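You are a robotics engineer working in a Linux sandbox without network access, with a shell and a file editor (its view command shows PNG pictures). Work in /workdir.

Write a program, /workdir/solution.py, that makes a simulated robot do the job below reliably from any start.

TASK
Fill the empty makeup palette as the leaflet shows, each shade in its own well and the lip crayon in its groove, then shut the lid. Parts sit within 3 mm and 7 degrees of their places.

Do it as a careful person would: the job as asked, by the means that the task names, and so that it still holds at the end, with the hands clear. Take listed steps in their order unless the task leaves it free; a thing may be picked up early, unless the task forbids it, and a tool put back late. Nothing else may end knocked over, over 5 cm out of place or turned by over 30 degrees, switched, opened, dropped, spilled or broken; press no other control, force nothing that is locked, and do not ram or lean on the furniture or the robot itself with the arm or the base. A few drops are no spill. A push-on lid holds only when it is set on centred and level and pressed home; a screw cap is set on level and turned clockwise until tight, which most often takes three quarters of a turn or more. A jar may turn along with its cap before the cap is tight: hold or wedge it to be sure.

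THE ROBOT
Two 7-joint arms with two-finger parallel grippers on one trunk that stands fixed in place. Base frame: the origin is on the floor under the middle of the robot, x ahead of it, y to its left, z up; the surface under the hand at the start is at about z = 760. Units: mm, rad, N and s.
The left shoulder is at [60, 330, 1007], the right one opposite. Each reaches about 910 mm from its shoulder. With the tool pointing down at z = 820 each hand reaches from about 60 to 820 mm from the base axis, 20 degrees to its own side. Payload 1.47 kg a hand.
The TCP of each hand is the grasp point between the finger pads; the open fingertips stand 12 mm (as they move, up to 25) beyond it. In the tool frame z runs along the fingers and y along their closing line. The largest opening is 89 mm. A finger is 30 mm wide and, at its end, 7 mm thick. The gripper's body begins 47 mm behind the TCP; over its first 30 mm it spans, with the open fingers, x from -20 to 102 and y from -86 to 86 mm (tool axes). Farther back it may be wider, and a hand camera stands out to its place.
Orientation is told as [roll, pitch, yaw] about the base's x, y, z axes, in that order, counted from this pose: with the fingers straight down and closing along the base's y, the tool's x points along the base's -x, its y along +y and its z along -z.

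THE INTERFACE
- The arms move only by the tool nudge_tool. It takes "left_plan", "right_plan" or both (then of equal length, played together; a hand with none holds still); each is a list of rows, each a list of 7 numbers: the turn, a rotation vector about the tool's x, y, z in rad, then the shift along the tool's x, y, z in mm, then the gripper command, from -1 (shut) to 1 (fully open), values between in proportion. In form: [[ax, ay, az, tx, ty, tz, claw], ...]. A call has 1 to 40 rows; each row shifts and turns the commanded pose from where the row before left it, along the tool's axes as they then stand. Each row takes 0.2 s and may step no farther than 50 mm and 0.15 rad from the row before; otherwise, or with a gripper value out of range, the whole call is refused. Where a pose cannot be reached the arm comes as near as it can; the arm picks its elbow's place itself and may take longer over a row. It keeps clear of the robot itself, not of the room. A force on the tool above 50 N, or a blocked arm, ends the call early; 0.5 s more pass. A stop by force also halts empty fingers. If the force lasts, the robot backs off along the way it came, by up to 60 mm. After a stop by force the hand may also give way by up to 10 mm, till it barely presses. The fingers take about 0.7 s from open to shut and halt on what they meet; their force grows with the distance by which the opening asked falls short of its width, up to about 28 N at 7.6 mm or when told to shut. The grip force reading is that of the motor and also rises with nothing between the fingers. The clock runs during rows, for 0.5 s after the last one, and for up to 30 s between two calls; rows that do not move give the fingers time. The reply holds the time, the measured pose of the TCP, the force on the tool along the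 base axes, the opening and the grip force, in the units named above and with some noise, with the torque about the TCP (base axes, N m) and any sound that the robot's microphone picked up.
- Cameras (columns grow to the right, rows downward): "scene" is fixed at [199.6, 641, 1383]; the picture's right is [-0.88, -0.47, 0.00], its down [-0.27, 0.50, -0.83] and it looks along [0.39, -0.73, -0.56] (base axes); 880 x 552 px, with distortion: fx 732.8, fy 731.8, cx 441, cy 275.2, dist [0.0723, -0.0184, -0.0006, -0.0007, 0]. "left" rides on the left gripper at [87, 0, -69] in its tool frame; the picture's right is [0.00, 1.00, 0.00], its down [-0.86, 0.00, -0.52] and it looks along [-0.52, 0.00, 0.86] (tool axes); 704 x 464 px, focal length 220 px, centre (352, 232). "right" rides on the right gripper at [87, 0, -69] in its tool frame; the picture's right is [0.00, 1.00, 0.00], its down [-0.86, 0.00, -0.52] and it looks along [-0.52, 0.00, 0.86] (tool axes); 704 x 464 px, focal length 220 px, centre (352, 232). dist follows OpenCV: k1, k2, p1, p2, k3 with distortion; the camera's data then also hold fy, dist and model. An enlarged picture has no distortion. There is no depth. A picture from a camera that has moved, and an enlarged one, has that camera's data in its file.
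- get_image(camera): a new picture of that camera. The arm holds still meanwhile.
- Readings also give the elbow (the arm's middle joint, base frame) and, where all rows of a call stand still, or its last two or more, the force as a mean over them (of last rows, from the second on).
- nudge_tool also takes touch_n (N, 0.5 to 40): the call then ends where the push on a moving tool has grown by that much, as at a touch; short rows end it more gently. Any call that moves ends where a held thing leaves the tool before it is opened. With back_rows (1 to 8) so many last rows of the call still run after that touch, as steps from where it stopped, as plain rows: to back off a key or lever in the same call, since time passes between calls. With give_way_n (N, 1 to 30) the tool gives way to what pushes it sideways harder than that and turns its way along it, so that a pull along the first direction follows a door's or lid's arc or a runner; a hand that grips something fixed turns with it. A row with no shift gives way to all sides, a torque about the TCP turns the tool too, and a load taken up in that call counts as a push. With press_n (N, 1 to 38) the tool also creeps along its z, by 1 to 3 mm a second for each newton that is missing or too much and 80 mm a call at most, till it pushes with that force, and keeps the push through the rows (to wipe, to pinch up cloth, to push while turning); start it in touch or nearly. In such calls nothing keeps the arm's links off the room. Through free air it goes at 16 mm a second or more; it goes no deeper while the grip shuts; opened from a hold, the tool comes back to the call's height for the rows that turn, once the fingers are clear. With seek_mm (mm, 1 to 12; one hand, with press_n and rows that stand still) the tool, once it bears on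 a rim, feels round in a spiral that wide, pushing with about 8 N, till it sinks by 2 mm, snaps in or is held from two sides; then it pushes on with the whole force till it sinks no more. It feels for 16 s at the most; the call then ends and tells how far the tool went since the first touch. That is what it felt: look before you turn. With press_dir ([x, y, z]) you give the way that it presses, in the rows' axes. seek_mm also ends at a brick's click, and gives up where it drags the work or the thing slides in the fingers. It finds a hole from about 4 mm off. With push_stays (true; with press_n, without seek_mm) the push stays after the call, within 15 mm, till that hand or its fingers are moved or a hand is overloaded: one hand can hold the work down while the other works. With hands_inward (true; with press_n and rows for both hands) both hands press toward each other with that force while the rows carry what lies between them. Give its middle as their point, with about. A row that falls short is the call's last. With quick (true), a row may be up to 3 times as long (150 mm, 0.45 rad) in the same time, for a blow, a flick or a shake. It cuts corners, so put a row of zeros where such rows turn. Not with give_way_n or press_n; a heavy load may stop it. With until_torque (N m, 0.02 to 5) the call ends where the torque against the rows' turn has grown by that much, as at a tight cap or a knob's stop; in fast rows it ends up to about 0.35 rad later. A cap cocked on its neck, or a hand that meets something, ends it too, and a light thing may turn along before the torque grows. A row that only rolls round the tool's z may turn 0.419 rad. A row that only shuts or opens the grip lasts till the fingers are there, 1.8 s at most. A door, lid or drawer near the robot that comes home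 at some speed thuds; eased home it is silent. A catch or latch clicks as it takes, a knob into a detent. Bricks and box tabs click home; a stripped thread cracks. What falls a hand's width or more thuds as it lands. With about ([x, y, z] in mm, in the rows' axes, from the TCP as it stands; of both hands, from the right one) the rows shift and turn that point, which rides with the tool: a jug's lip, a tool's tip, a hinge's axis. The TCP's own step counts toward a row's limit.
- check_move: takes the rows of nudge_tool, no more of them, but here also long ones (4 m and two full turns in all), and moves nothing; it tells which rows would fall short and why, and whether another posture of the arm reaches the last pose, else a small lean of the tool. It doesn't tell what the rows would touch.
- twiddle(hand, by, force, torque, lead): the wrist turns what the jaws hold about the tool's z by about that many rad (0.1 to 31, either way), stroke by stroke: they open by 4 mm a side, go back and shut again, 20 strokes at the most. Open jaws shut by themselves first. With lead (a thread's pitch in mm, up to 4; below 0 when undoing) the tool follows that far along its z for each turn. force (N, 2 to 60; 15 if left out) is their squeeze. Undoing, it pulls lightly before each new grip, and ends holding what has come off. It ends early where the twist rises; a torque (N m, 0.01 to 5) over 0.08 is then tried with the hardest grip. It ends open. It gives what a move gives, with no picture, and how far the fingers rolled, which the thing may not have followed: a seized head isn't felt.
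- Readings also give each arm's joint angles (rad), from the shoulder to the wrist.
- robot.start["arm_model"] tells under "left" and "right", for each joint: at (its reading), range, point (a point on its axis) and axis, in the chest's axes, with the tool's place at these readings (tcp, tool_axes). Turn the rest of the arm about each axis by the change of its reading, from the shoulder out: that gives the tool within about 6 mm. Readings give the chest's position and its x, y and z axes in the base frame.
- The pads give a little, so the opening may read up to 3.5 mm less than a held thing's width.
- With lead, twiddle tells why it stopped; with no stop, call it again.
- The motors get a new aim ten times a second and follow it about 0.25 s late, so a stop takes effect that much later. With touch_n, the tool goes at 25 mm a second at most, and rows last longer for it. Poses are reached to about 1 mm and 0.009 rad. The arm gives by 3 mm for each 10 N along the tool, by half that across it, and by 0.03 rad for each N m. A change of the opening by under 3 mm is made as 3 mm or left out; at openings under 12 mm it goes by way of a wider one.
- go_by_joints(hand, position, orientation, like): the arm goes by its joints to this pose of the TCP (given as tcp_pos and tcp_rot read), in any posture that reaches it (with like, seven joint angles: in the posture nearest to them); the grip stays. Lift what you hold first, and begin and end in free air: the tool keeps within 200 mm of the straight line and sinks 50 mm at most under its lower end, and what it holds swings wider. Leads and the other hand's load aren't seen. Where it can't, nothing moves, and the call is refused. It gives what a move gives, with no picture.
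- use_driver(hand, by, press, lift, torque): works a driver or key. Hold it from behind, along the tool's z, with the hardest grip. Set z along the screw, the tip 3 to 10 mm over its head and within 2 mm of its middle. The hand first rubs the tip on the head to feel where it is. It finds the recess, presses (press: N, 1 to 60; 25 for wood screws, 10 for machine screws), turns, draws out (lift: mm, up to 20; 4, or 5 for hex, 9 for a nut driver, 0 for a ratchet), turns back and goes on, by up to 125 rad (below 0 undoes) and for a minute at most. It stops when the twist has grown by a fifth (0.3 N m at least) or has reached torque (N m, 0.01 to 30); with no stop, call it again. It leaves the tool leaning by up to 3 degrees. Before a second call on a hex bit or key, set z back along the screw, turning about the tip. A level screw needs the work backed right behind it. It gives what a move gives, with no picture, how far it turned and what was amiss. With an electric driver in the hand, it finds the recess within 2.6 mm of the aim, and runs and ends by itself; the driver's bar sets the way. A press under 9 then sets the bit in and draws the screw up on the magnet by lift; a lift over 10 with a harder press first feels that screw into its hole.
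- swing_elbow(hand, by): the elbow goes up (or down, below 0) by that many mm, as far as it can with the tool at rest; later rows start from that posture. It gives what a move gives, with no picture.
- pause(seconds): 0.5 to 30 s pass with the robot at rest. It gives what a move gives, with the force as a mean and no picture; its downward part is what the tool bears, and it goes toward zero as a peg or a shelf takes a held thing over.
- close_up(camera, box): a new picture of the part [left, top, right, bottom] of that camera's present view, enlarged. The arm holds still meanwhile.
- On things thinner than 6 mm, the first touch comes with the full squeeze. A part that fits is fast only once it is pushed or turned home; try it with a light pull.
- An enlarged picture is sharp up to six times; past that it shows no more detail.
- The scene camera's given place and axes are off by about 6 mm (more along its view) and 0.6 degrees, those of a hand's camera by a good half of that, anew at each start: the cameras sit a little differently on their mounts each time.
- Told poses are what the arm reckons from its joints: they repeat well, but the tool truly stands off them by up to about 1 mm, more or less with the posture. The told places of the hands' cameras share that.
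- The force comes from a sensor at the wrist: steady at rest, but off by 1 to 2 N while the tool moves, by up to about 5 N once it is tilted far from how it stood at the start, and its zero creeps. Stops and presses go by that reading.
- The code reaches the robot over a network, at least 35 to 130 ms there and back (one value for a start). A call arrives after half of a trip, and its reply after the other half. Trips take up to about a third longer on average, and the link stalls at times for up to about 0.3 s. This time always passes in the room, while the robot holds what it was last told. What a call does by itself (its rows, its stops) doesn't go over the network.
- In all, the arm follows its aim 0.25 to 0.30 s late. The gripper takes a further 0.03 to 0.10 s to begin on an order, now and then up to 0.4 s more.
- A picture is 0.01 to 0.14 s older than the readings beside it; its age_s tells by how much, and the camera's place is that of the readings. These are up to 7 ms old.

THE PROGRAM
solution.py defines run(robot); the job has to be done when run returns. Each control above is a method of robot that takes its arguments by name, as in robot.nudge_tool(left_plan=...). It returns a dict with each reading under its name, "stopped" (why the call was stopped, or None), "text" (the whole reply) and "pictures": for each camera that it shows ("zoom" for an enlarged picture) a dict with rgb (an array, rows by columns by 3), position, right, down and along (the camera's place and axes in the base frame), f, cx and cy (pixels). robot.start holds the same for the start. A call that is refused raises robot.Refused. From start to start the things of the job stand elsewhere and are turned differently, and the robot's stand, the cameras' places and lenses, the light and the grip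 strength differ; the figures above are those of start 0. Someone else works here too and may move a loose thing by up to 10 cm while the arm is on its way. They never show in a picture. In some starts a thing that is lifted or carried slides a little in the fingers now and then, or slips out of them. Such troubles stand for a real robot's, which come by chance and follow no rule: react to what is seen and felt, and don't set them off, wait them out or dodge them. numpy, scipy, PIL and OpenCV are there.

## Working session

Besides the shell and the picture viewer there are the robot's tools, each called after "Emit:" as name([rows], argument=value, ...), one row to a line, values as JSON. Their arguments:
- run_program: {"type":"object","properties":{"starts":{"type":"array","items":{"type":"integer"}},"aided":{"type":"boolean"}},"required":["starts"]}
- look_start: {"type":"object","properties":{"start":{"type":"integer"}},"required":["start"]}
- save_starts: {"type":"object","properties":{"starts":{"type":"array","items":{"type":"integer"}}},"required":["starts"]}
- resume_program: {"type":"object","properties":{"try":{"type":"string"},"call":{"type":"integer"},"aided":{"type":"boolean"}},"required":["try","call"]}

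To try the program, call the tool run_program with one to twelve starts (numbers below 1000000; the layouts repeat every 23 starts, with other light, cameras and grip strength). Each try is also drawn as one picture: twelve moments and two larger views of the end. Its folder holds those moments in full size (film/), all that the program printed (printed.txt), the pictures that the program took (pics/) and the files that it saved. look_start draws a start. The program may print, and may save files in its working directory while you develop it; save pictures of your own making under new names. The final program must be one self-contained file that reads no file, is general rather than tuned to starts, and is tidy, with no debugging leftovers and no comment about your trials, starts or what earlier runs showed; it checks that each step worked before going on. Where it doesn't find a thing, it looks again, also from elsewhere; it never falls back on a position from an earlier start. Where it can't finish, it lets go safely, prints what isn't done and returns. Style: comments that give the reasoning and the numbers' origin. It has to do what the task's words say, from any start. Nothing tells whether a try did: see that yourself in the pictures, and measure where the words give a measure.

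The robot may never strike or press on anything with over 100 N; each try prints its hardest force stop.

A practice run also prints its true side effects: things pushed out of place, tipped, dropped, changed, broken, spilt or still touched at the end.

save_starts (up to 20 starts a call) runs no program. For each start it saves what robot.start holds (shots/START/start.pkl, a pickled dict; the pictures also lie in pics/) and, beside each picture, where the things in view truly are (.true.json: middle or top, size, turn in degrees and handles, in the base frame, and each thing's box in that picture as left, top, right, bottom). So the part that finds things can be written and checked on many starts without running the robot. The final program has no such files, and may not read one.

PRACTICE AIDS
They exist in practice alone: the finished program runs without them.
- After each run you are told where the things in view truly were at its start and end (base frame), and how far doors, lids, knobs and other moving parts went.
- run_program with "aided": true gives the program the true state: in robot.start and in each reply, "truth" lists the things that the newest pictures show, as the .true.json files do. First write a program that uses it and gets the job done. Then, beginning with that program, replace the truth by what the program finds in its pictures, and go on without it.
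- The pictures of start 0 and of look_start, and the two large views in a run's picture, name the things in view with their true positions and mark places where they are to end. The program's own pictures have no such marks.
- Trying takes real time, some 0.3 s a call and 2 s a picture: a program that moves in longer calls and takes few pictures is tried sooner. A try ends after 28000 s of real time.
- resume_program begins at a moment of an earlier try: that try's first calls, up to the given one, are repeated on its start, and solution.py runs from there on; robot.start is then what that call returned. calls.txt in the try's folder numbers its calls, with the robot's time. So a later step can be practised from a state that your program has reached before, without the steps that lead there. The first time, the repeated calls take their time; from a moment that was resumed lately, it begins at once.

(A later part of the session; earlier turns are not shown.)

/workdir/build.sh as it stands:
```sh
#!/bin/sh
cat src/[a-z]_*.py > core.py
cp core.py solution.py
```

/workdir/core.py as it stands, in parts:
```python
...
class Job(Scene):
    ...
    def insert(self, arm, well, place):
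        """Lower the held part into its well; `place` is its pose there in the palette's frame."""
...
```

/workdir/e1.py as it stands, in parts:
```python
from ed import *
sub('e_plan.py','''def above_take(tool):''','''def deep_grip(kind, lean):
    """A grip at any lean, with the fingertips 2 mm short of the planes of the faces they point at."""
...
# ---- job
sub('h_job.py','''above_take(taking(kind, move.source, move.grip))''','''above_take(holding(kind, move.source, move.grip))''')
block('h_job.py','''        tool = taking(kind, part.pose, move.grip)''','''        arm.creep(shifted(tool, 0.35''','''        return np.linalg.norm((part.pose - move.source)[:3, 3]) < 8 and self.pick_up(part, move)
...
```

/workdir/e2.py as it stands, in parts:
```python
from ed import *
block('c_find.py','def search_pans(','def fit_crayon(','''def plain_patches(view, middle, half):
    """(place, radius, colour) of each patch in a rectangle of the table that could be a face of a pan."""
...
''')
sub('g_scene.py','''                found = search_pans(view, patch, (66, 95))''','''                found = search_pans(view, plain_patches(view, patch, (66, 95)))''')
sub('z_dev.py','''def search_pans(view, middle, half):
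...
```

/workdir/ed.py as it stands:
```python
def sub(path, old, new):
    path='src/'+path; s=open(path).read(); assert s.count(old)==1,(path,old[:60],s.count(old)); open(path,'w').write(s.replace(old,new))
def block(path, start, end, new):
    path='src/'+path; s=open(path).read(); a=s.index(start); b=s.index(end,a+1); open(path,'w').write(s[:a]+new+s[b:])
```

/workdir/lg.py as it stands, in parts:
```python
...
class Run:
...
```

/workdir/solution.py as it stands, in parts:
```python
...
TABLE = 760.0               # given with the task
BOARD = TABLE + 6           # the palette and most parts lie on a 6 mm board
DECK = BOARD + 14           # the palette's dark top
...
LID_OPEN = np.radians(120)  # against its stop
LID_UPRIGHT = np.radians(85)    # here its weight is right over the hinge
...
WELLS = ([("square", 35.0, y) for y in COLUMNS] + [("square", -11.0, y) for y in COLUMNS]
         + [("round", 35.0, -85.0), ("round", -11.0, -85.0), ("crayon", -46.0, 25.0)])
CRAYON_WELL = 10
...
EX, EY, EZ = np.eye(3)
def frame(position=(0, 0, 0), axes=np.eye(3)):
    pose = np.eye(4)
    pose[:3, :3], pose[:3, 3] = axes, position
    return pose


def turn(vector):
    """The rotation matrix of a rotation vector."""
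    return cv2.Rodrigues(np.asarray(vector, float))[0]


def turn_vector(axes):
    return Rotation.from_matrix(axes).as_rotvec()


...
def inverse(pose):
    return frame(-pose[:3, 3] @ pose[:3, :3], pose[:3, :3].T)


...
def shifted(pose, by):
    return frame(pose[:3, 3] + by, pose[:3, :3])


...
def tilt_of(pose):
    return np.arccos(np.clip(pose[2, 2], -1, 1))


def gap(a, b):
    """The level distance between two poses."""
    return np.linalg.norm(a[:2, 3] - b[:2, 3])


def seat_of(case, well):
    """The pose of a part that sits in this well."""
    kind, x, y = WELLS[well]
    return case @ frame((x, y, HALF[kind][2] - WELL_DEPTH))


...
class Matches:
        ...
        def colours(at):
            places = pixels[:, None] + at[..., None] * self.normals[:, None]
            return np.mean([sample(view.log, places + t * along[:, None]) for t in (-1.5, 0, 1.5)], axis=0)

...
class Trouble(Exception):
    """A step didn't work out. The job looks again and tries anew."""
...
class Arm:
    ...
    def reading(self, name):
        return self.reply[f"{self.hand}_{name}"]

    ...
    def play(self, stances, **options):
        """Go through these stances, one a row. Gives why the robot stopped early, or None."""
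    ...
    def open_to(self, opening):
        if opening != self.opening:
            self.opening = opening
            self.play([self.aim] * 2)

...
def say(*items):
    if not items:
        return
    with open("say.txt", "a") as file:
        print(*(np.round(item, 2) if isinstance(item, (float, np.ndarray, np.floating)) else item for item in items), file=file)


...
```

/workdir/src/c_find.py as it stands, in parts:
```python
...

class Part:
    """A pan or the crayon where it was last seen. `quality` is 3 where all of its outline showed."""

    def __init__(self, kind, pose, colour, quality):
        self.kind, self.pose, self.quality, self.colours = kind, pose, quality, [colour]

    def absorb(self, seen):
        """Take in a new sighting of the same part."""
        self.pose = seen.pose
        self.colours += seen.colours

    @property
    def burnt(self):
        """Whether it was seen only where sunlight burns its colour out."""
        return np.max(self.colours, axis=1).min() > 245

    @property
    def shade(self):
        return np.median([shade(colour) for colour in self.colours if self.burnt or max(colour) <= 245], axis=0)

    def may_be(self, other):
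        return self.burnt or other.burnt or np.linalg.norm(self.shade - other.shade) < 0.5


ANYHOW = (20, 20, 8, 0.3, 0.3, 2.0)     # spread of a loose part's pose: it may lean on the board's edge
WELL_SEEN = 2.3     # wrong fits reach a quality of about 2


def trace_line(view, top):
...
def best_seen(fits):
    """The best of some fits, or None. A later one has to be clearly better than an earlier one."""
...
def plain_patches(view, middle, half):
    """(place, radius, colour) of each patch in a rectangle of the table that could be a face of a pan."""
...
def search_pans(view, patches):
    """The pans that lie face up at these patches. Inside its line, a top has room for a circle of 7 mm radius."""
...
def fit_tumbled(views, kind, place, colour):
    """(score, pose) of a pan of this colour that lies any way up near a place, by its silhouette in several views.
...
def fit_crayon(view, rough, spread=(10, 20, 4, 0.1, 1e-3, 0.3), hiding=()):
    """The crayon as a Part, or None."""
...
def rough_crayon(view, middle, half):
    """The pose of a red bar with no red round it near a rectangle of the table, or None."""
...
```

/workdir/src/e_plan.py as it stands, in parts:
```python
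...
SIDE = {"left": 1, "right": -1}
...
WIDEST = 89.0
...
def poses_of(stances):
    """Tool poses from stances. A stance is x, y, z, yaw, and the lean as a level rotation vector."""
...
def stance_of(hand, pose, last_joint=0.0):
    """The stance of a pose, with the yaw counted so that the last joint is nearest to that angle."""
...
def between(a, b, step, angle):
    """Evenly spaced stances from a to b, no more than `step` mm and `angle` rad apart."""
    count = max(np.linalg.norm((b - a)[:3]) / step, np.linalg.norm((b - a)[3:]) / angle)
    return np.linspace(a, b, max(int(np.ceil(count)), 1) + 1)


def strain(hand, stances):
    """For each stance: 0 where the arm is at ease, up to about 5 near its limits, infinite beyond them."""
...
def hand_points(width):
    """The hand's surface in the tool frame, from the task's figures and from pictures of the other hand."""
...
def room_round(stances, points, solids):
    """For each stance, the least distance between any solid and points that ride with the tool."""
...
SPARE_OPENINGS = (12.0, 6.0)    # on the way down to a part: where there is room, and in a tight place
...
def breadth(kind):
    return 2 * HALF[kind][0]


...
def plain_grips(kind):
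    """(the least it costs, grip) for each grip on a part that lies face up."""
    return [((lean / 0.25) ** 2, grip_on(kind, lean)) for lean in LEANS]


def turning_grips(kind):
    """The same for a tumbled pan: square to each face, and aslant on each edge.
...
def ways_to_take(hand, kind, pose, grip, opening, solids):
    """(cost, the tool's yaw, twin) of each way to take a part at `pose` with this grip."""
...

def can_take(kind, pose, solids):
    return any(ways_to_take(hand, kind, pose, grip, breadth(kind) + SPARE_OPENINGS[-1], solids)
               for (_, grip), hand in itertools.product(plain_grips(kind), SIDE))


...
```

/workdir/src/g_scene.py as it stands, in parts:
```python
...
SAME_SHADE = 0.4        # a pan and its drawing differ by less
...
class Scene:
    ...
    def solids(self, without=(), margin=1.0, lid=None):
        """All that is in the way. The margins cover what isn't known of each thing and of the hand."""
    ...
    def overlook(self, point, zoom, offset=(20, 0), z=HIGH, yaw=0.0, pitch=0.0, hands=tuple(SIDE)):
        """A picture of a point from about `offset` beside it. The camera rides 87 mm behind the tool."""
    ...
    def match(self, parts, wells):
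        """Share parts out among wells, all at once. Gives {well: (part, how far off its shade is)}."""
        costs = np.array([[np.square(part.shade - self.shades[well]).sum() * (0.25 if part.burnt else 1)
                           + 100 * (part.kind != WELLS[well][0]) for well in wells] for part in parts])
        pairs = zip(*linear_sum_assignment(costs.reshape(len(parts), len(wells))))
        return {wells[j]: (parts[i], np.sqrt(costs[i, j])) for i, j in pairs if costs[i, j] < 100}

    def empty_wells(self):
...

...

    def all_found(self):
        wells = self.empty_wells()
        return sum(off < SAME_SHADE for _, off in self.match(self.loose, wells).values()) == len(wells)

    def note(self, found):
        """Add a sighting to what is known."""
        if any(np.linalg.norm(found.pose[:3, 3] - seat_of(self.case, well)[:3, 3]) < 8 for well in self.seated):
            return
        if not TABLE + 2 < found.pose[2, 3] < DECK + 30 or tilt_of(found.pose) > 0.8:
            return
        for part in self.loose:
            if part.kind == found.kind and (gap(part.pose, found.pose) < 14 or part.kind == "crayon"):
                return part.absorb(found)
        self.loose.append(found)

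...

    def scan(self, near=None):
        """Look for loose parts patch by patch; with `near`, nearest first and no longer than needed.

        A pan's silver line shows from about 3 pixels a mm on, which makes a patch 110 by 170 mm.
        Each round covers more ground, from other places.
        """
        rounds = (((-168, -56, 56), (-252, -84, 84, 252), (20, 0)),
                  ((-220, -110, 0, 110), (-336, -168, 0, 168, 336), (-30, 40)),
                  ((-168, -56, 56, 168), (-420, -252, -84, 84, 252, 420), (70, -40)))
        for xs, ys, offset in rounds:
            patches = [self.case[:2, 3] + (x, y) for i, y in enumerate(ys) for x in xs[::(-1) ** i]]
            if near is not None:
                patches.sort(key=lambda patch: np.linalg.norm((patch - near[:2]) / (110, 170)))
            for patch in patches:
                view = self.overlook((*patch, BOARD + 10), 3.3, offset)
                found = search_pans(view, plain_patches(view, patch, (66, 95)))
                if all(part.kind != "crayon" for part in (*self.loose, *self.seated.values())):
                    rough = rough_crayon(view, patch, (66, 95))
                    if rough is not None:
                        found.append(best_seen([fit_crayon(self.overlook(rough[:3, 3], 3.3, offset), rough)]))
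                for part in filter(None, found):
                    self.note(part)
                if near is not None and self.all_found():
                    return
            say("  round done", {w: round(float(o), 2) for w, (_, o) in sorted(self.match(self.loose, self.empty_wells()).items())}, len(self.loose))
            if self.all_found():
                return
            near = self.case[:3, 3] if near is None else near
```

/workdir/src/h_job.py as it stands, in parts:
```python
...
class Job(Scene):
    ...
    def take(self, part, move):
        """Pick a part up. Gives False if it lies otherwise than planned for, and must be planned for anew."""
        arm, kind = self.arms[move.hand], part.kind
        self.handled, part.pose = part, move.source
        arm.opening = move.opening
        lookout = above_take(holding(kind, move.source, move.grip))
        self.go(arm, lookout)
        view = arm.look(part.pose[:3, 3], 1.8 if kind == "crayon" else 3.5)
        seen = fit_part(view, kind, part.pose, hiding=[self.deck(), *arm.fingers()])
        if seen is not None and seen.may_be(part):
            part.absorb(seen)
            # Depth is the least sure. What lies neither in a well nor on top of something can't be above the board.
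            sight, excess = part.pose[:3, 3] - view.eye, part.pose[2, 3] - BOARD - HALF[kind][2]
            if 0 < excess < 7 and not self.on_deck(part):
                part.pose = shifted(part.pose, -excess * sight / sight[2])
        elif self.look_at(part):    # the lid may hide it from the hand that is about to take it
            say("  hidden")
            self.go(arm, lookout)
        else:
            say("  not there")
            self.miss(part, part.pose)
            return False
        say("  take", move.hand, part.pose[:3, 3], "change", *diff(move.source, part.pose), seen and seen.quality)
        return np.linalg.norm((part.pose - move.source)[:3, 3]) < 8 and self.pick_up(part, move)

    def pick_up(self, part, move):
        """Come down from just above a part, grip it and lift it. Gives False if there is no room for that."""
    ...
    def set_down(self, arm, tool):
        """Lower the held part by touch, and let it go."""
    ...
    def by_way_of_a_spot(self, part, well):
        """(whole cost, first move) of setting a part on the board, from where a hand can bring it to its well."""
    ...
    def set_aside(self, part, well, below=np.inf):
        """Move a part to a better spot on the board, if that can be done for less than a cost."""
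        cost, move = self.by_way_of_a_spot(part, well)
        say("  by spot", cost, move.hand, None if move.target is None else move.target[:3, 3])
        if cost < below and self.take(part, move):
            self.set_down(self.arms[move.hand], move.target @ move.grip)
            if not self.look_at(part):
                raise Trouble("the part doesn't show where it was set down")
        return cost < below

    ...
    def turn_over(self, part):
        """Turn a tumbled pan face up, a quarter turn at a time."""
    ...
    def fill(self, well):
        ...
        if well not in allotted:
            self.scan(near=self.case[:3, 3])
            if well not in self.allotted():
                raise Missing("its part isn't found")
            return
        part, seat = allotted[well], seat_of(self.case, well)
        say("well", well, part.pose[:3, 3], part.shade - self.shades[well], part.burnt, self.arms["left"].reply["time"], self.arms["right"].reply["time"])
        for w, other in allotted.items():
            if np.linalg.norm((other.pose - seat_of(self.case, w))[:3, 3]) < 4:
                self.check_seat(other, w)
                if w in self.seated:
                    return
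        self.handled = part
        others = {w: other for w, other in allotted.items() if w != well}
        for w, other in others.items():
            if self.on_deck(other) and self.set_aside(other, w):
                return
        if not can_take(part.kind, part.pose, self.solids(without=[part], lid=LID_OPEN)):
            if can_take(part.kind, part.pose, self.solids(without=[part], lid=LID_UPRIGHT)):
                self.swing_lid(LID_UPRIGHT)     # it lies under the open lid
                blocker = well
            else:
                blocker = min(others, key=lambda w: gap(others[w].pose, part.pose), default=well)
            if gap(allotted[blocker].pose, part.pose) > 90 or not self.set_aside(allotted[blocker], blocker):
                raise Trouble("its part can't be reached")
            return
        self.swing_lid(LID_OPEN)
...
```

```bash
cd /workdir && cat > e3.py <<'E'
from ed import *
sub('e_plan.py','''def can_take(kind, pose, solids):
    return any(ways_to_take(hand, kind, pose, grip, breadth(kind) + SPARE_OPENINGS[-1], solids)
               for (_, grip), hand in itertools.product(plain_grips(kind), SIDE))''','''def can_take(part, solids):
    grips = turning_grips(part.kind) if part.tumbled else plain_grips(part.kind)
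    return any(ways_to_take(hand, part.kind, part.pose, grip, breadth(part.kind) + SPARE_OPENINGS[-1], solids)
               for (_, grip), hand in itertools.product(grips, SIDE))''')
sub('c_find.py','''    @property
    def burnt(self):''','''    @property
    def tumbled(self):
        return self.kind != "crayon" and tilt_of(self.pose) > 0.8

    @property
    def burnt(self):''')
sub('g_scene.py','''        if not TABLE + 2 < found.pose[2, 3] < DECK + 30 or tilt_of(found.pose) > 0.8:''','''        if not TABLE + 2 < found.pose[2, 3] < DECK + 30 or found.tumbled:''')
sub('g_scene.py','''    def all_found(self):
        wells = self.empty_wells()
        return sum(off < SAME_SHADE for _, off in self.match(self.loose, wells).values()) == len(wells)
''','''    def wanting(self):
        """The empty wells for which no part of the right shade is known."""
        matched = self.match(self.loose, self.empty_wells())
        return [well for well in self.empty_wells() if well not in matched or matched[well][1] > SAME_SHADE]
''')
s=open('src/g_scene.py').read(); s=s[:s.index('    def scan(self')]
s+='''    def search_tumbled(self, well, patches):
        """Look for a pan that shows no silver line, among the (view, plain patch) of its shade that no part explains."""
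        kind = WELLS[well][0]
        known = [*self.loose, *self.seated.values()]
        likely = []
        for view, (place, _, colour) in patches:
            part = Part(kind, frame(place), colour, 0)
            explained = any(gap(part.pose, other.pose) < 20 and part.may_be(other) for other in known)
            if not explained and (part.burnt or np.linalg.norm(part.shade - self.shades[well]) < SAME_SHADE):
                part.quality, part.pose = fit_tumbled([view], kind, place, colour)
                if part.quality > SILHOUETTE_SEEN:
                    likely.append(part)
        likely.sort(key=lambda part: -part.quality)
        say("  likely", well, [(part.pose[:3, 3].round().tolist(), round(float(part.quality), 2)) for part in likely])
        for part in likely[:12]:
            if all(np.linalg.norm((part.pose - other.pose)[:3, 3]) > 11 for other in known):
                place = part.pose[:3, 3]
                views = [self.overlook(place, 3.3, offset) for offset in ((-70, 0), (60, 130), (60, -130))]
                score, pose = fit_tumbled(views, kind, place, part.colours[0])
                say("  tumbled", score, pose[:3, 3], np.degrees(tilt_of(pose)))
                if score > SILHOUETTE_SEEN and all(np.linalg.norm((pose - o.pose)[:3, 3]) > 11 for o in known):
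                    # As no line shows, the upper face is taken for the bottom. That is checked once it is turned.
                    part.pose = pose if pose[2, 2] < 0 else pose @ frame(axes=turn(np.pi * EX))
                    self.loose.append(part)
                    return

    def scan(self, near=None):
        """Look for loose parts patch by patch; with `near`, nearest first and no longer than needed.

        A pan's silver line shows from about 3 pixels a mm on, which makes a patch 110 by 170 mm.
        Each round covers more ground, from other places.
        """
        rounds = (((-168, -56, 56), (-252, -84, 84, 252), (20, 0)),
                  ((-220, -110, 0, 110), (-336, -168, 0, 168, 336), (-30, 40)),
                  ((-168, -56, 56, 168), (-420, -252, -84, 84, 252, 420), (70, -40)))
        for xs, ys, offset in rounds:
            middles = [self.case[:2, 3] + (x, y) for i, y in enumerate(ys) for x in xs[::(-1) ** i]]
            if near is not None:
                middles.sort(key=lambda middle: np.linalg.norm((middle - near[:2]) / (110, 170)))
            seen = []
            for middle in middles:
                view = self.overlook((*middle, BOARD + 10), 3.3, offset)
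                patches = plain_patches(view, middle, (66, 95))
                seen += [(view, patch) for patch in patches]
                found = search_pans(view, patches)
                if CRAYON_WELL in self.wanting():
                    rough = rough_crayon(view, middle, (66, 95))
                    if rough is not None:
                        found.append(best_seen([fit_crayon(self.overlook(rough[:3, 3], 3.3, offset), rough)]))
                for part in filter(None, found):
                    self.note(part)
                if near is not None and not self.wanting():
                    return
            say("  round done", {w: round(float(o), 2) for w, (_, o) in sorted(self.match(self.loose, self.empty_wells()).items())}, len(self.loose))
            for well in self.wanting():
                if near is not None and well != CRAYON_WELL:
                    self.search_tumbled(well, seen)
            if not self.wanting():
                return
            near = self.case[:3, 3] if near is None else near
'''
open('src/g_scene.py','w').write(s)
sub('c_find.py','''WELL_SEEN = 2.3     # wrong fits reach a quality of about 2
''','''WELL_SEEN = 2.3     # wrong fits reach a quality of about 2
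SILHOUETTE_SEEN = 0.56      # pans score 0.6 to 0.9, empty wells and shadows about 0.5 at most
''')
sub('h_job.py','''        cost, move = self.by_way_of_a_spot(part, well)''','''        if part.tumbled:
            self.turn_over(part)
            return True
        cost, move = self.by_way_of_a_spot(part, well)''')
sub('h_job.py','''            if np.linalg.norm((other.pose - seat_of(self.case, w))[:3, 3]) < 4:''','''            if np.linalg.norm((other.pose - seat_of(self.case, w))[:3, 3]) < 4 and not other.tumbled:''')
sub('h_job.py','''can_take(part.kind, part.pose, self.solids(without=[part], lid=LID_OPEN))''','''can_take(part, self.solids(without=[part], lid=LID_OPEN))''')
sub('h_job.py','''can_take(part.kind, part.pose, self.solids(without=[part], lid=LID_UPRIGHT))''','''can_take(part, self.solids(without=[part], lid=LID_UPRIGHT))''')
sub('h_job.py','''            self.pick_up(part, move)
            self.set_down(arm, move.target @ move.grip)''','''            if not self.pick_up(part, move):
                raise Trouble("there is no room to take a tumbled pan")
            self.set_down(arm, move.target @ move.grip)''')
E
python3 e3.py && cat > x_drop.py <<'E'


# ---- experiment: drop parts on the way ----
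_travel, _rng, _dropped = Arm.travel, None, {}
P_DROP, P_TUMBLE, MOST = 0.45, 0.5, 5


def _dropping(self, route, step):
    global _rng
    if _rng is None:
        _rng = np.random.default_rng(int(abs(self.first_view.rgb.sum())) + SALT)
    if self.part is None or sum(_dropped.values()) >= MOST or _rng.random() > (0.8 if self.part.kind == "crayon" and not _dropped.get("crayon") else P_DROP):
        return _travel(self, route, step)
    legs = [between(a, b, step, 0.12)[1:] for a, b in zip([self.aim, *route], route)]
    leg = _rng.choice(len(legs), p=np.array([len(x) for x in legs]) / sum(len(x) for x in legs))
    _travel(self, route[:leg], step)
    stances, k = legs[leg], _rng.integers(len(legs[leg]))
    spin = self.part.kind != "crayon" and _rng.random() < P_TUMBLE
    _dropped[self.part.kind] = _dropped.get(self.part.kind, 0) + (self.part.kind != "crayon" or 0.01)
    if spin:    # let it go at a steep lean, so that it tumbles
        self.play(list(stances[:k + 1]) + [stances[k]] * 2)
        pose = self.pose
        goal = stance_of(self.hand, shifted(pose @ frame(axes=turn(-_rng.uniform(0.6, 0.95) * EY)), 12 * EZ), self.reading("joint angles")[6])
        if np.isfinite(strain(self.hand, goal)[0]) and room_round(between(self.aim, goal, 5, 0.05), hand_points(45), JOB[0].solids(without=[self.part], margin=4)).min() > 3:
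            self.move(goal, 30, rest=2)
        self.open_to(60)
    else:
        poses = poses_of([self.aim, *stances[:k + 3]][:41])
        steps = [inverse(a) @ b for a, b in zip(poses, poses[1:])]
        rows = [np.r_[turn_vector(s[:3, :3]), s[:3, 3], -1 if i < k else 2 * (breadth(self.part.kind) + 10) / WIDEST - 1].tolist() for i, s in enumerate(steps)]
        self.reply = self.robot.nudge_tool(**{self.hand + "_plan": rows})
        self.aim, self.opening = self.stance, 50
    self.open_to(0)
    say("DROP", self.part.kind, spin, self.pose[:3, 3], self.width, self.reply["time"])
    raise Trouble("dropped on purpose")


JOB, SALT = [], 0
_init = Job.__init__
Job.__init__ = lambda self, robot: (JOB.append(self), _init(self, robot))[1]
Arm.travel = _dropping
E
./build.sh && python3 names.py && cat x_drop.py >> solution.py
```

```text
unused []
```

Emit:
run_program(starts=[76,88], aided=true)

```text
start 76: the program ran to its end; ended at 1268 s after 777 calls; force stops 0; side effects: none; picture: runs/053_start76/film.png
truly, at the start (base frame, mm): refill case middle [537.0, 30.0, 773.0], turned -90.0 degrees; eyeshadow refill middle [353.0, -133.0, 770.0], turned -87.0 degrees; eyeshadow refill middle [392.0, 116.0, 773.0], turned 144.0 degrees; eyeshadow refill middle [468.0, -204.0, 773.0], turned 99.0 degrees; eyeshadow refill middle [507.0, 307.0, 771.0], turned -101.0 degrees; eyeshadow refill middle [372.0, -191.0, 773.0], turned -148.0 degrees; eyeshadow refill middle [372.0, 239.0, 773.0], turned 73.0 degrees; eyeshadow refill middle [423.0, 287.0, 773.0], turned -79.0 degrees; eyeshadow refill middle [439.0, -40.0, 773.0], turned 168.0 degrees; blush refill middle [435.0, 175.0, 773.0], turned 142.0 degrees; blush refill middle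 [593.0, -197.0, 773.0], turned -176.0 degrees; lip crayon middle [397.0, 30.0, 773.0], turned -90.0 degrees; project board middle [502.0, 30.0, 765.0], turned -90.0 degrees; bangle middle [524.0, 427.0, 765.0], turned -128.0 degrees; refill case lid middle [646.0, 30.0, 833.0], turned to 120.0 degrees (shut 0.0, open 120.0)
truly, at the end (base frame, mm): refill case middle [537.0, 29.0, 773.0], turned -90.0 degrees; eyeshadow refill middle [571.0, 117.0, 781.0], turned 0.0 degrees; eyeshadow refill middle [572.0, 76.0, 781.0], turned -180.0 degrees; eyeshadow refill middle [571.0, 34.0, 781.0], turned 90.0 degrees; eyeshadow refill middle [571.0, -9.0, 781.0], turned -180.0 degrees; eyeshadow refill middle [525.0, 117.0, 781.0], turned -180.0 degrees; eyeshadow refill middle [526.0, 75.0, 781.0], turned 90.0 degrees; eyeshadow refill middle [526.0, 33.0, 781.0], turned -90.0 degrees; eyeshadow refill middle [526.0, -9.0, 781.0], turned -180.0 degrees; blush refill middle [571.0, -56.0, 781.0], turned 163.0 degrees; blush refill middle [526.0, -55.0, 781.0], turned -176.0 degrees; lip crayon middle [490.0, 55.0, 781.0], turned -90.0 degrees; bangle middle [524.0, 427.0, 765.0], turned -128.0 degrees; swatch card middle [665.0, -410.0, 760.0], turned -84.0 degrees; brush washing bowl middle [702.0, 405.0, 788.0], turned -5.0 degrees; palette lid middle [695.0, -515.0, 771.0], turned to -0.0 degrees (shut 0.0, open 135.0)
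truly, parts that move: refill case lid turns from 0 (shut) to 120 (open) degrees: 120 at the start, -0 to 120 on the way, -0 at the end; palette lid turns from 0 (shut) to 135 (open) degrees: -0 at the start, -0 to -0 on the way, -0 at the end; mirror light knob turns from 0 (shut) to 120 (open) degrees: 0 at the start, 0 to 0 on the way, 0 at the end

start 88: the program ran to its end; ended at 1136 s after 750 calls; force stops 0; side effects: none; picture: runs/053_start88/film.png
truly, at the start (base frame, mm): refill case middle [587.0, -70.0, 773.0], turned -90.0 degrees; eyeshadow refill middle [460.0, 14.0, 773.0], turned -148.0 degrees; eyeshadow refill middle [507.0, 89.0, 773.0], turned 42.0 degrees; eyeshadow refill middle [496.0, -274.0, 773.0], turned -18.0 degrees; eyeshadow refill middle [465.0, 185.0, 773.0], turned 163.0 degrees; eyeshadow refill middle [470.0, -66.0, 773.0], turned 103.0 degrees; eyeshadow refill middle [523.0, 207.0, 771.0], turned -87.0 degrees; eyeshadow refill middle [406.0, 77.0, 770.0], turned -82.0 degrees; eyeshadow refill middle [505.0, -221.0, 773.0], turned -155.0 degrees; blush refill middle [638.0, 193.0, 773.0], turned 117.0 degrees; blush refill middle [690.0, -333.0, 772.0], turned 148.0 degrees; lip crayon middle [464.0, -134.0, 773.0], turned 30.0 degrees; bangle middle [606.0, 348.0, 765.0], turned -124.0 degrees; project board middle [552.0, -70.0, 765.0], turned -90.0 degrees; refill case lid middle [696.0, -70.0, 833.0], turned to 120.0 degrees (shut 0.0, open 120.0); brush washing bowl middle [761.0, 315.0, 789.0], turned -8.0 degrees
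truly, at the end (base frame, mm): refill case middle [587.0, -70.0, 773.0], turned -90.0 degrees; eyeshadow refill middle [621.0, 18.0, 781.0], turned 180.0 degrees; eyeshadow refill middle [621.0, -24.0, 781.0], turned 0.0 degrees; eyeshadow refill middle [622.0, -66.0, 781.0], turned 90.0 degrees; eyeshadow refill middle [622.0, -108.0, 781.0], turned 180.0 degrees; eyeshadow refill middle [576.0, 17.0, 781.0], turned 90.0 degrees; eyeshadow refill middle [576.0, -24.0, 781.0], turned -90.0 degrees; eyeshadow refill middle [575.0, -66.0, 781.0], turned -90.0 degrees; eyeshadow refill middle [576.0, -109.0, 781.0], turned 180.0 degrees; blush refill middle [621.0, -155.0, 781.0], turned 117.0 degrees; blush refill middle [576.0, -155.0, 781.0], turned 150.0 degrees; lip crayon middle [540.0, -45.0, 781.0], turned 90.0 degrees; bangle middle [606.0, 348.0, 765.0], turned -124.0 degrees; swatch card middle [715.0, -510.0, 760.0], turned -84.0 degrees; brush washing bowl middle [761.0, 315.0, 789.0], turned -8.0 degrees
truly, parts that move: refill case lid turns from 0 (shut) to 120 (open) degrees: 120 at the start, -0 to 120 on the way, -0 at the end; mirror head turns from 0 (shut) to 180 (open) degrees: 0 at the start, 0 to 0 on the way, 0 at the end; mirror light knob turns from 0 (shut) to 120 (open) degrees: 0 at the start, 0 to 0 on the way, 0 at the end
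```

```bash
cd /workdir; for s in 76 88; do echo == $s; grep "DROP\|TROUBLE\|likely\|tumbled\|roll\|round done\|not there\|by spot" runs/053_start$s/say.txt | cut -c1-160; done
```

```text
== 76
  round done {0: 0.26, 1: 0.1, 2: 0.15, 4: 0.16, 5: 0.02, 6: 0.08, 7: 0.07, 8: 0.06, 9: 0.09, 10: 0.0} 10
DROP square True [571.2 115.5 841. ] 0.0 131.1
TROUBLE dropped on purpose
  by spot 1.09 left [387.55 -80.49 773.  ]
TROUBLE the part doesn't show where it was set down
DROP square False [461.   -1.1 829.9] 0.0 225.7
TROUBLE dropped on purpose
DROP square False [516.8  59.9 829.4] 0.0 279.7
TROUBLE dropped on purpose
  round done {1: 0.08, 2: 0.15, 3: 0.06, 4: 0.16, 5: 0.02, 6: 0.11, 7: 0.07, 8: 0.06, 9: 0.09, 10: 0.0} 10
  likely 0 [([530.0, 76.0, 773.0], 0.82), ([527.0, 118.0, 780.0], 0.82), ([431.0, 21.0, 770.0], 0.82), ([431.0, 18.0, 774.0], 0.81), ([429.0, 19.0, 782.0], 0.79
  tumbled 0.47 [531.25  74.97 766.8 ] 129.91
  tumbled 0.5 [526.14 116.96 779.61] 138.45
  tumbled 0.74 [429.87  19.15 773.91] 1.06
TROUBLE seen close up, the pan is of another shade
  roll 1 21.58 left [442.98  28.28 795.84   0.57  -0.54   0.79] [387.54 -58.68 797.1    4.71  -0.61   0.  ]
  roll 0 20.56 right [ 387.98 -104.66  795.38   -1.57    0.95    0.  ] [387.54 -66.68 797.1   -1.57  -0.61   0.  ]
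DROP square False [474.5 158.6 830.2] 0.0 795.6
TROUBLE dropped on purpose
DROP round True [463.8 122.6 840.3] 0.0 949.2
TROUBLE dropped on purpose
== 88
  round done {0: 0.07, 1: 0.1, 2: 0.13, 3: 0.06, 4: 0.26, 5: 0.07, 6: 0.17, 7: 0.12, 8: 0.18, 9: 0.07, 10: 0.0} 11
DROP square True [593.8  18.  840.6] 0.0 79.5
TROUBLE dropped on purpose
DROP square False [620.1  18.2 830.2] 0.0 105.5
TROUBLE dropped on purpose
DROP square False [623.7  16.9 832.8] 0.0 139.0
TROUBLE dropped on purpose
DROP square True [571.4  25.6 842.3] 0.0 231.1
TROUBLE dropped on purpose
  round done {2: 0.13, 3: 0.06, 4: 0.26, 5: 0.07, 6: 0.17, 7: 0.11, 8: 0.18, 9: 0.07, 10: 0.0} 9
  likely 1 [([571.0, -2.0, 800.0], 0.85), ([586.0, -71.0, 760.0], 0.79), ([579.0, -108.0, 774.0], 0.78), ([626.0, -64.0, 766.0], 0.78), ([625.0, -24.0, 773.0], 
  tumbled 0.8 [575.8   -1.94 787.73] 1.68
  roll 1 21.76 left [563.46  -8.57 811.74   0.55   0.3   -0.54] [456.9   34.06 794.85   1.57  -0.96  -0.  ]
  roll 0 20.71 right [457.09 -15.2  795.4   -1.57   0.96   0.  ] [456.9   23.81 797.1   -1.57  -0.61   0.  ]
DROP square False [621.9 -22.8 828.1] 0.0 469.2
TROUBLE dropped on purpose
```

```bash
cd /workdir && sed -n 1,62p runs/053_start76/say.txt | cut -c1-200; python3 - <<'E'
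import sys; sys.path.insert(0,'/workdir')
from lg import *
r=Run('053_start76')
for e in r.log:
    if e['what']=='part' and e['view']['time']<620:
        T=[t for t in e['view']['truth'] if t['name'] in('eyeshadow refill',)]
        t=min(T,key=lambda t:np.linalg.norm(np.array(t['centre'])-e['rough'][:3,3]))
        res=e['result']
        print(e['view']['index'],e['view']['time'],e['by'],e['rough'][:3,3],t['centre'],t['tilt'],res and (round(res[1],2),res[2],shade(res[2])))
E
```

```text
  calibrated 1.37
  leaflet 1.0 [149.23 -76.13  41.67]
  lid seen 119.4 0.88
  round done {0: 0.26, 1: 0.1, 2: 0.15, 4: 0.16, 5: 0.02, 6: 0.08, 7: 0.07, 8: 0.06, 9: 0.09, 10: 0.0} 10
case [537.54  29.58 780.  ] 0.09 [array([-2.2 ,  3.54, -5.1 ]), array([ 0.09,  1.28, -0.95])]
well 0 [ 353.92 -133.76  769.47] [-0.36 -0.37] True 112.0 110.3
  direct 1.61 left 42.0
  take left [ 354.05 -133.77  769.95] change [0.02 0.25 0.43] [-1.08  0.21 -0.07] 2.93
DROP square True [571.2 115.5 841. ] 0.0 131.1
TROUBLE dropped on purpose
  lid seen 119.86 0.88
well 0 [392.86 115.3  772.3 ] [0.06 0.24] True 152.8 144.6
  by spot 1.09 left [387.55 -80.49 773.  ]
  take left [580.25 110.68 787.36] change [-0.15  0.09  1.01] [0.34 0.28 0.18] 3.0
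  down [-0.25  0.09  0.33] [0.2, -0.2, 2.1]
TROUBLE the part doesn't show where it was set down
  lid seen 119.86 0.85
well 0 [387.25 -80.27 771.71] [-0.31 -0.28] True 199.1 210.1
  direct 1.1 left 42.0
  take left [387.29 -80.26 772.94] change [0.02 0.05 1.23] [-0.19  1.66  0.17] 3.0
DROP square False [461.   -1.1 829.9] 0.0 225.7
TROUBLE dropped on purpose
  lid seen 119.86 0.88
well 0 [405.39 -54.89 772.85] [-0.24 -0.13] True 261.1 264.0
  direct 1.1 left 42.0
  take left [405.54 -55.   772.95] change [0.11 0.14 0.1 ] [ 0.22 -0.15 -0.04] 3.0
DROP square False [516.8  59.9 829.4] 0.0 279.7
TROUBLE dropped on purpose
  lid seen 120.78 0.91
  round done {1: 0.08, 2: 0.15, 3: 0.06, 4: 0.16, 5: 0.02, 6: 0.11, 7: 0.07, 8: 0.06, 9: 0.09, 10: 0.0} 10
  likely 0 [([530.0, 76.0, 773.0], 0.82), ([527.0, 118.0, 780.0], 0.82), ([431.0, 21.0, 770.0], 0.82), ([431.0, 18.0, 774.0], 0.81), ([429.0, 19.0, 782.0], 0.79), ([578.0, 29.0, 759.0], 0.78), ([434.0
  tumbled 0.47 [531.25  74.97 766.8 ] 129.91
  tumbled 0.5 [526.14 116.96 779.61] 138.45
  tumbled 0.74 [429.87  19.15 773.91] 1.06
well 0 [392.66 115.48 772.38] [0.08 0.24] True 427.8 430.5
  direct 1.24 right 42.0
  take right [392.31 115.93 772.78] change [-0.16 -0.55  0.39] [ 0.26  0.44 -0.03] 3.0
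  held [ 0.45  0.2  -0.06] [ 0.54  0.03 -0.04] 2.72
TROUBLE seen close up, the pan is of another shade
  down [-0.2 -0.1 -0.1] [0.4, -0.3, 1.1]
  lid seen 119.63 0.83
well 0 [429.87  19.15 773.91] [ 0.2  -0.03] False 472.2 469.5
  direct inf None None
  roll 1 21.58 left [442.98  28.28 795.84   0.57  -0.54   0.79] [387.54 -58.68 797.1    4.71  -0.61   0.  ]
  down [ 0.46 -0.02  0.3 ] [-0.1, 0.1, 2.4]
  roll 0 20.56 right [ 387.98 -104.66  795.38   -1.57    0.95    0.  ] [387.54 -66.68 797.1   -1.57  -0.61   0.  ]
  down [ 0.76  0.18 -0.1 ] [0.2, 0.2, 1.7]
well 0 [388.02 -80.3  772.58] [ 0.2  -0.03] False 516.3 539.7
  direct 1.09 left 42.0
  take left [388.51 -80.54 772.72] change [0.24 0.48 0.14] [ 0.29 -0.16 -0.09] 3.0
  held [0.2  0.44 0.34] [ 0.19  0.04 -0.07] 2.78
   case [-0.3   0.23  0.32] [0.1  0.02 0.01]
   in [ 0.06 -0.27  0.35] drop 0.0
   case [ 0.09 -0.71 -0.1 ] [0.21 0.01 0.16]
  seat 0 [-0.32 -0.28  0.08] [0.01 0.02 0.16] 3.0
well 1 [392.31 114.61 772.26] [ 0.12 -0.1 ] False 581.9 586.1
  direct 1.41 right 42.0
  take right [392.12 114.99 772.9 ] change [-0.19 -0.38  0.63] [0.23 0.63 0.08] 2.97
  held [ 0.25 -0.06  0.38] [ 0.84 -0.11  0.08] 2.59
   case [-0.4   0.52  0.16] [ 0.05 -0.17 -0.08]
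   in [ 0.3  -0.01  0.55] drop 0.0
   case [ 0.14 -0.47 -0.44] [0.22 0.   0.07]
33 116.0 take/fill [ 353.92 -133.76  769.47] [353.0, -133.0, 770.0] 13 (np.float64(2.93), array([254.84, 254.56, 246.29], dtype=float32), array([0.09, 0.15]))
36 147.4 look_at/recover [587.65 115.54 787.  ] [580.0, 111.0, 787.0] 0 None
37 149.2 look_at/recover [587.65 115.54 787.  ] [580.0, 111.0, 787.0] 0 None
38 151.1 look_at/recover [587.65 115.54 787.  ] [580.0, 111.0, 787.0] 0 None
41 158.7 take/set_aside [580.15 110.53 786.35] [580.0, 111.0, 787.0] 0 (np.float64(3.0), array([184.34, 144.56, 108.25], dtype=float32), array([0.62, 0.34]))
42 185.2 look_at/set_aside [387.3  -80.48 773.33] [387.0, -80.0, 773.0] 0 (np.float64(3.0), array([233.3 , 234.41, 229.  ], dtype=float32), array([0.04, 0.12]))
43 187.1 look_at/set_aside [387.3  -80.48 773.33] [387.0, -80.0, 773.0] 0 (np.float64(2.93), array([239.  , 240.  , 234.57], dtype=float32), array([0.04, 0.11]))
44 189.0 look_at/set_aside [387.3  -80.48 773.33] [387.0, -80.0, 773.0] 0 (np.float64(3.0), array([236.38, 237.42, 232.31], dtype=float32), array([0.04, 0.11]))
47 204.4 look_at/recover [387.3  -80.48 773.33] [387.0, -80.0, 773.0] 0 (np.float64(3.0), array([227.5 , 228.2 , 223.13], dtype=float32), array([0.05, 0.11]))
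48 206.1 look_at/recover [387.3  -80.48 773.33] [387.0, -80.0, 773.0] 0 (np.float64(2.91), array([233.2, 234.2, 229. ], dtype=float32), array([0.04, 0.11]))
49 208.1 look_at/recover [387.3  -80.48 773.33] [387.0, -80.0, 773.0] 0 (np.float64(3.0), array([233. , 234. , 229.1], dtype=float32), array([0.04, 0.11]))
51 217.4 take/fill [387.25 -80.27 771.71] [387.0, -80.0, 773.0] 0 (np.float64(3.0), array([254.84, 254.82, 254.03], dtype=float32), array([0.01, 0.02]))
54 236.9 look_at/recover [461.    -1.15 787.  ] [440.0, -40.0, 773.0] 0 None
55 243.3 look_at/recover [461.    -1.15 787.  ] [440.0, -40.0, 773.0] 0 None
56 250.8 look_at/recover [461.    -1.15 787.  ] [440.0, -40.0, 773.0] 0 None
60 270.9 take/fill [405.39 -54.89 772.85] [405.0, -55.0, 773.0] 0 (np.float64(3.0), array([254.81, 254.7 , 242.45], dtype=float32), array([0.12, 0.21]))
63 297.1 look_at/recover [516.85  59.95 787.  ] [430.0, 19.0, 773.0] 180 None
64 299.7 look_at/recover [516.85  59.95 787.  ] [430.0, 19.0, 773.0] 180 None
65 302.6 look_at/recover [516.85  59.95 787.  ] [430.0, 19.0, 773.0] 180 None
87 433.9 take/fill [392.66 115.48 772.38] [392.0, 116.0, 773.0] 0 (np.float64(3.0), array([250.55, 219.6 , 121.61], dtype=float32), array([0.52, 0.55]))
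88 443.0 measure_over_well/insert [571.68 116.3  803.63] [571.0, 116.0, 804.0] 0 (np.float64(2.72), array([104.11,  67.94,  30.83], dtype=float32), array([0.69, 0.41]))
91 472.2 look_at/recover [392.07 115.15 772.67] [392.0, 115.0, 773.0] 0 (np.float64(3.0), array([254.62, 235.29, 131.42], dtype=float32), array([0.47, 0.59]))
93 539.7 look_at/turn_over [388.38 -80.33 772.89] [388.0, -80.0, 773.0] 0 (np.float64(3.0), array([254.98, 254.99, 254.76], dtype=float32), array([0.  , 0.01]))
94 556.0 take/fill [388.02 -80.3  772.58] [388.0, -80.0, 773.0] 0 (np.float64(3.0), array([254.51, 251.29, 234.04], dtype=float32), array([0.21, 0.26]))
95 565.7 measure_over_well/insert [573.32 116.22 804.13] [573.0, 116.0, 804.0] 0 (np.float64(2.78), array([106.85,  85.72,  70.49], dtype=float32), array([0.6 , 0.28]))
96 586.1 check_seat/fill [571.93 117.14 780.9 ] [571.0, 118.0, 781.0] 0 (np.float64(3.0), array([163.43, 130.41, 100.02], dtype=float32), array([0.61, 0.33]))
97 588.9 take/fill [392.31 114.61 772.26] [392.0, 115.0, 773.0] 0 (np.float64(2.97), array([254.86, 223.  , 123.25], dtype=float32), array([0.52, 0.55]))
98 598.2 measure_over_well/insert [571.03  74.38 802.73] [571.0, 75.0, 803.0] 0 (np.float64(2.59), array([109.96,  72.24,  32.87], dtype=float32), array([0.69, 0.41]))
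99 608.2 check_seat/fill [571.87  75.19 780.56] [572.0, 76.0, 781.0] 0 (np.float64(3.0), array([153.37,  97.9 ,  34.33], dtype=float32), array([0.69, 0.44]))
```

```bash
cd /workdir && cat > e4.py <<'E'
from ed import *
sub('c_find.py','''class Part:
''','''BURNT = 225     # the cameras' white may lie as low as this


class Part:
''')
sub('c_find.py','''.min() > 245''','''.min() > BURNT''')
sub('c_find.py','''        return np.median([shade(colour) for colour in self.colours if self.burnt or max(colour) <= 245], axis=0)''','''        return np.median([shade(colour) for colour in self.colours if self.burnt or max(colour) <= BURNT], axis=0)''')
E
python3 e4.py && ./build.sh && cat x_drop.py >> solution.py
cat > sd.sh <<'E'
#!/bin/sh
for d in runs/$1*; do echo "== $d"; grep "DROP\|TROUBLE\|tumbled\|roll\|not there" $d/say.txt | grep -v "on purpose" | cut -c1-100 | awk '{ if ($1=="roll") print "  roll",$2,$3,$4; else print }' | uniq -c | head -${2:-30}; cat $d/printed.txt; done
E
chmod +x sd.sh
```

```text
(no output)
```

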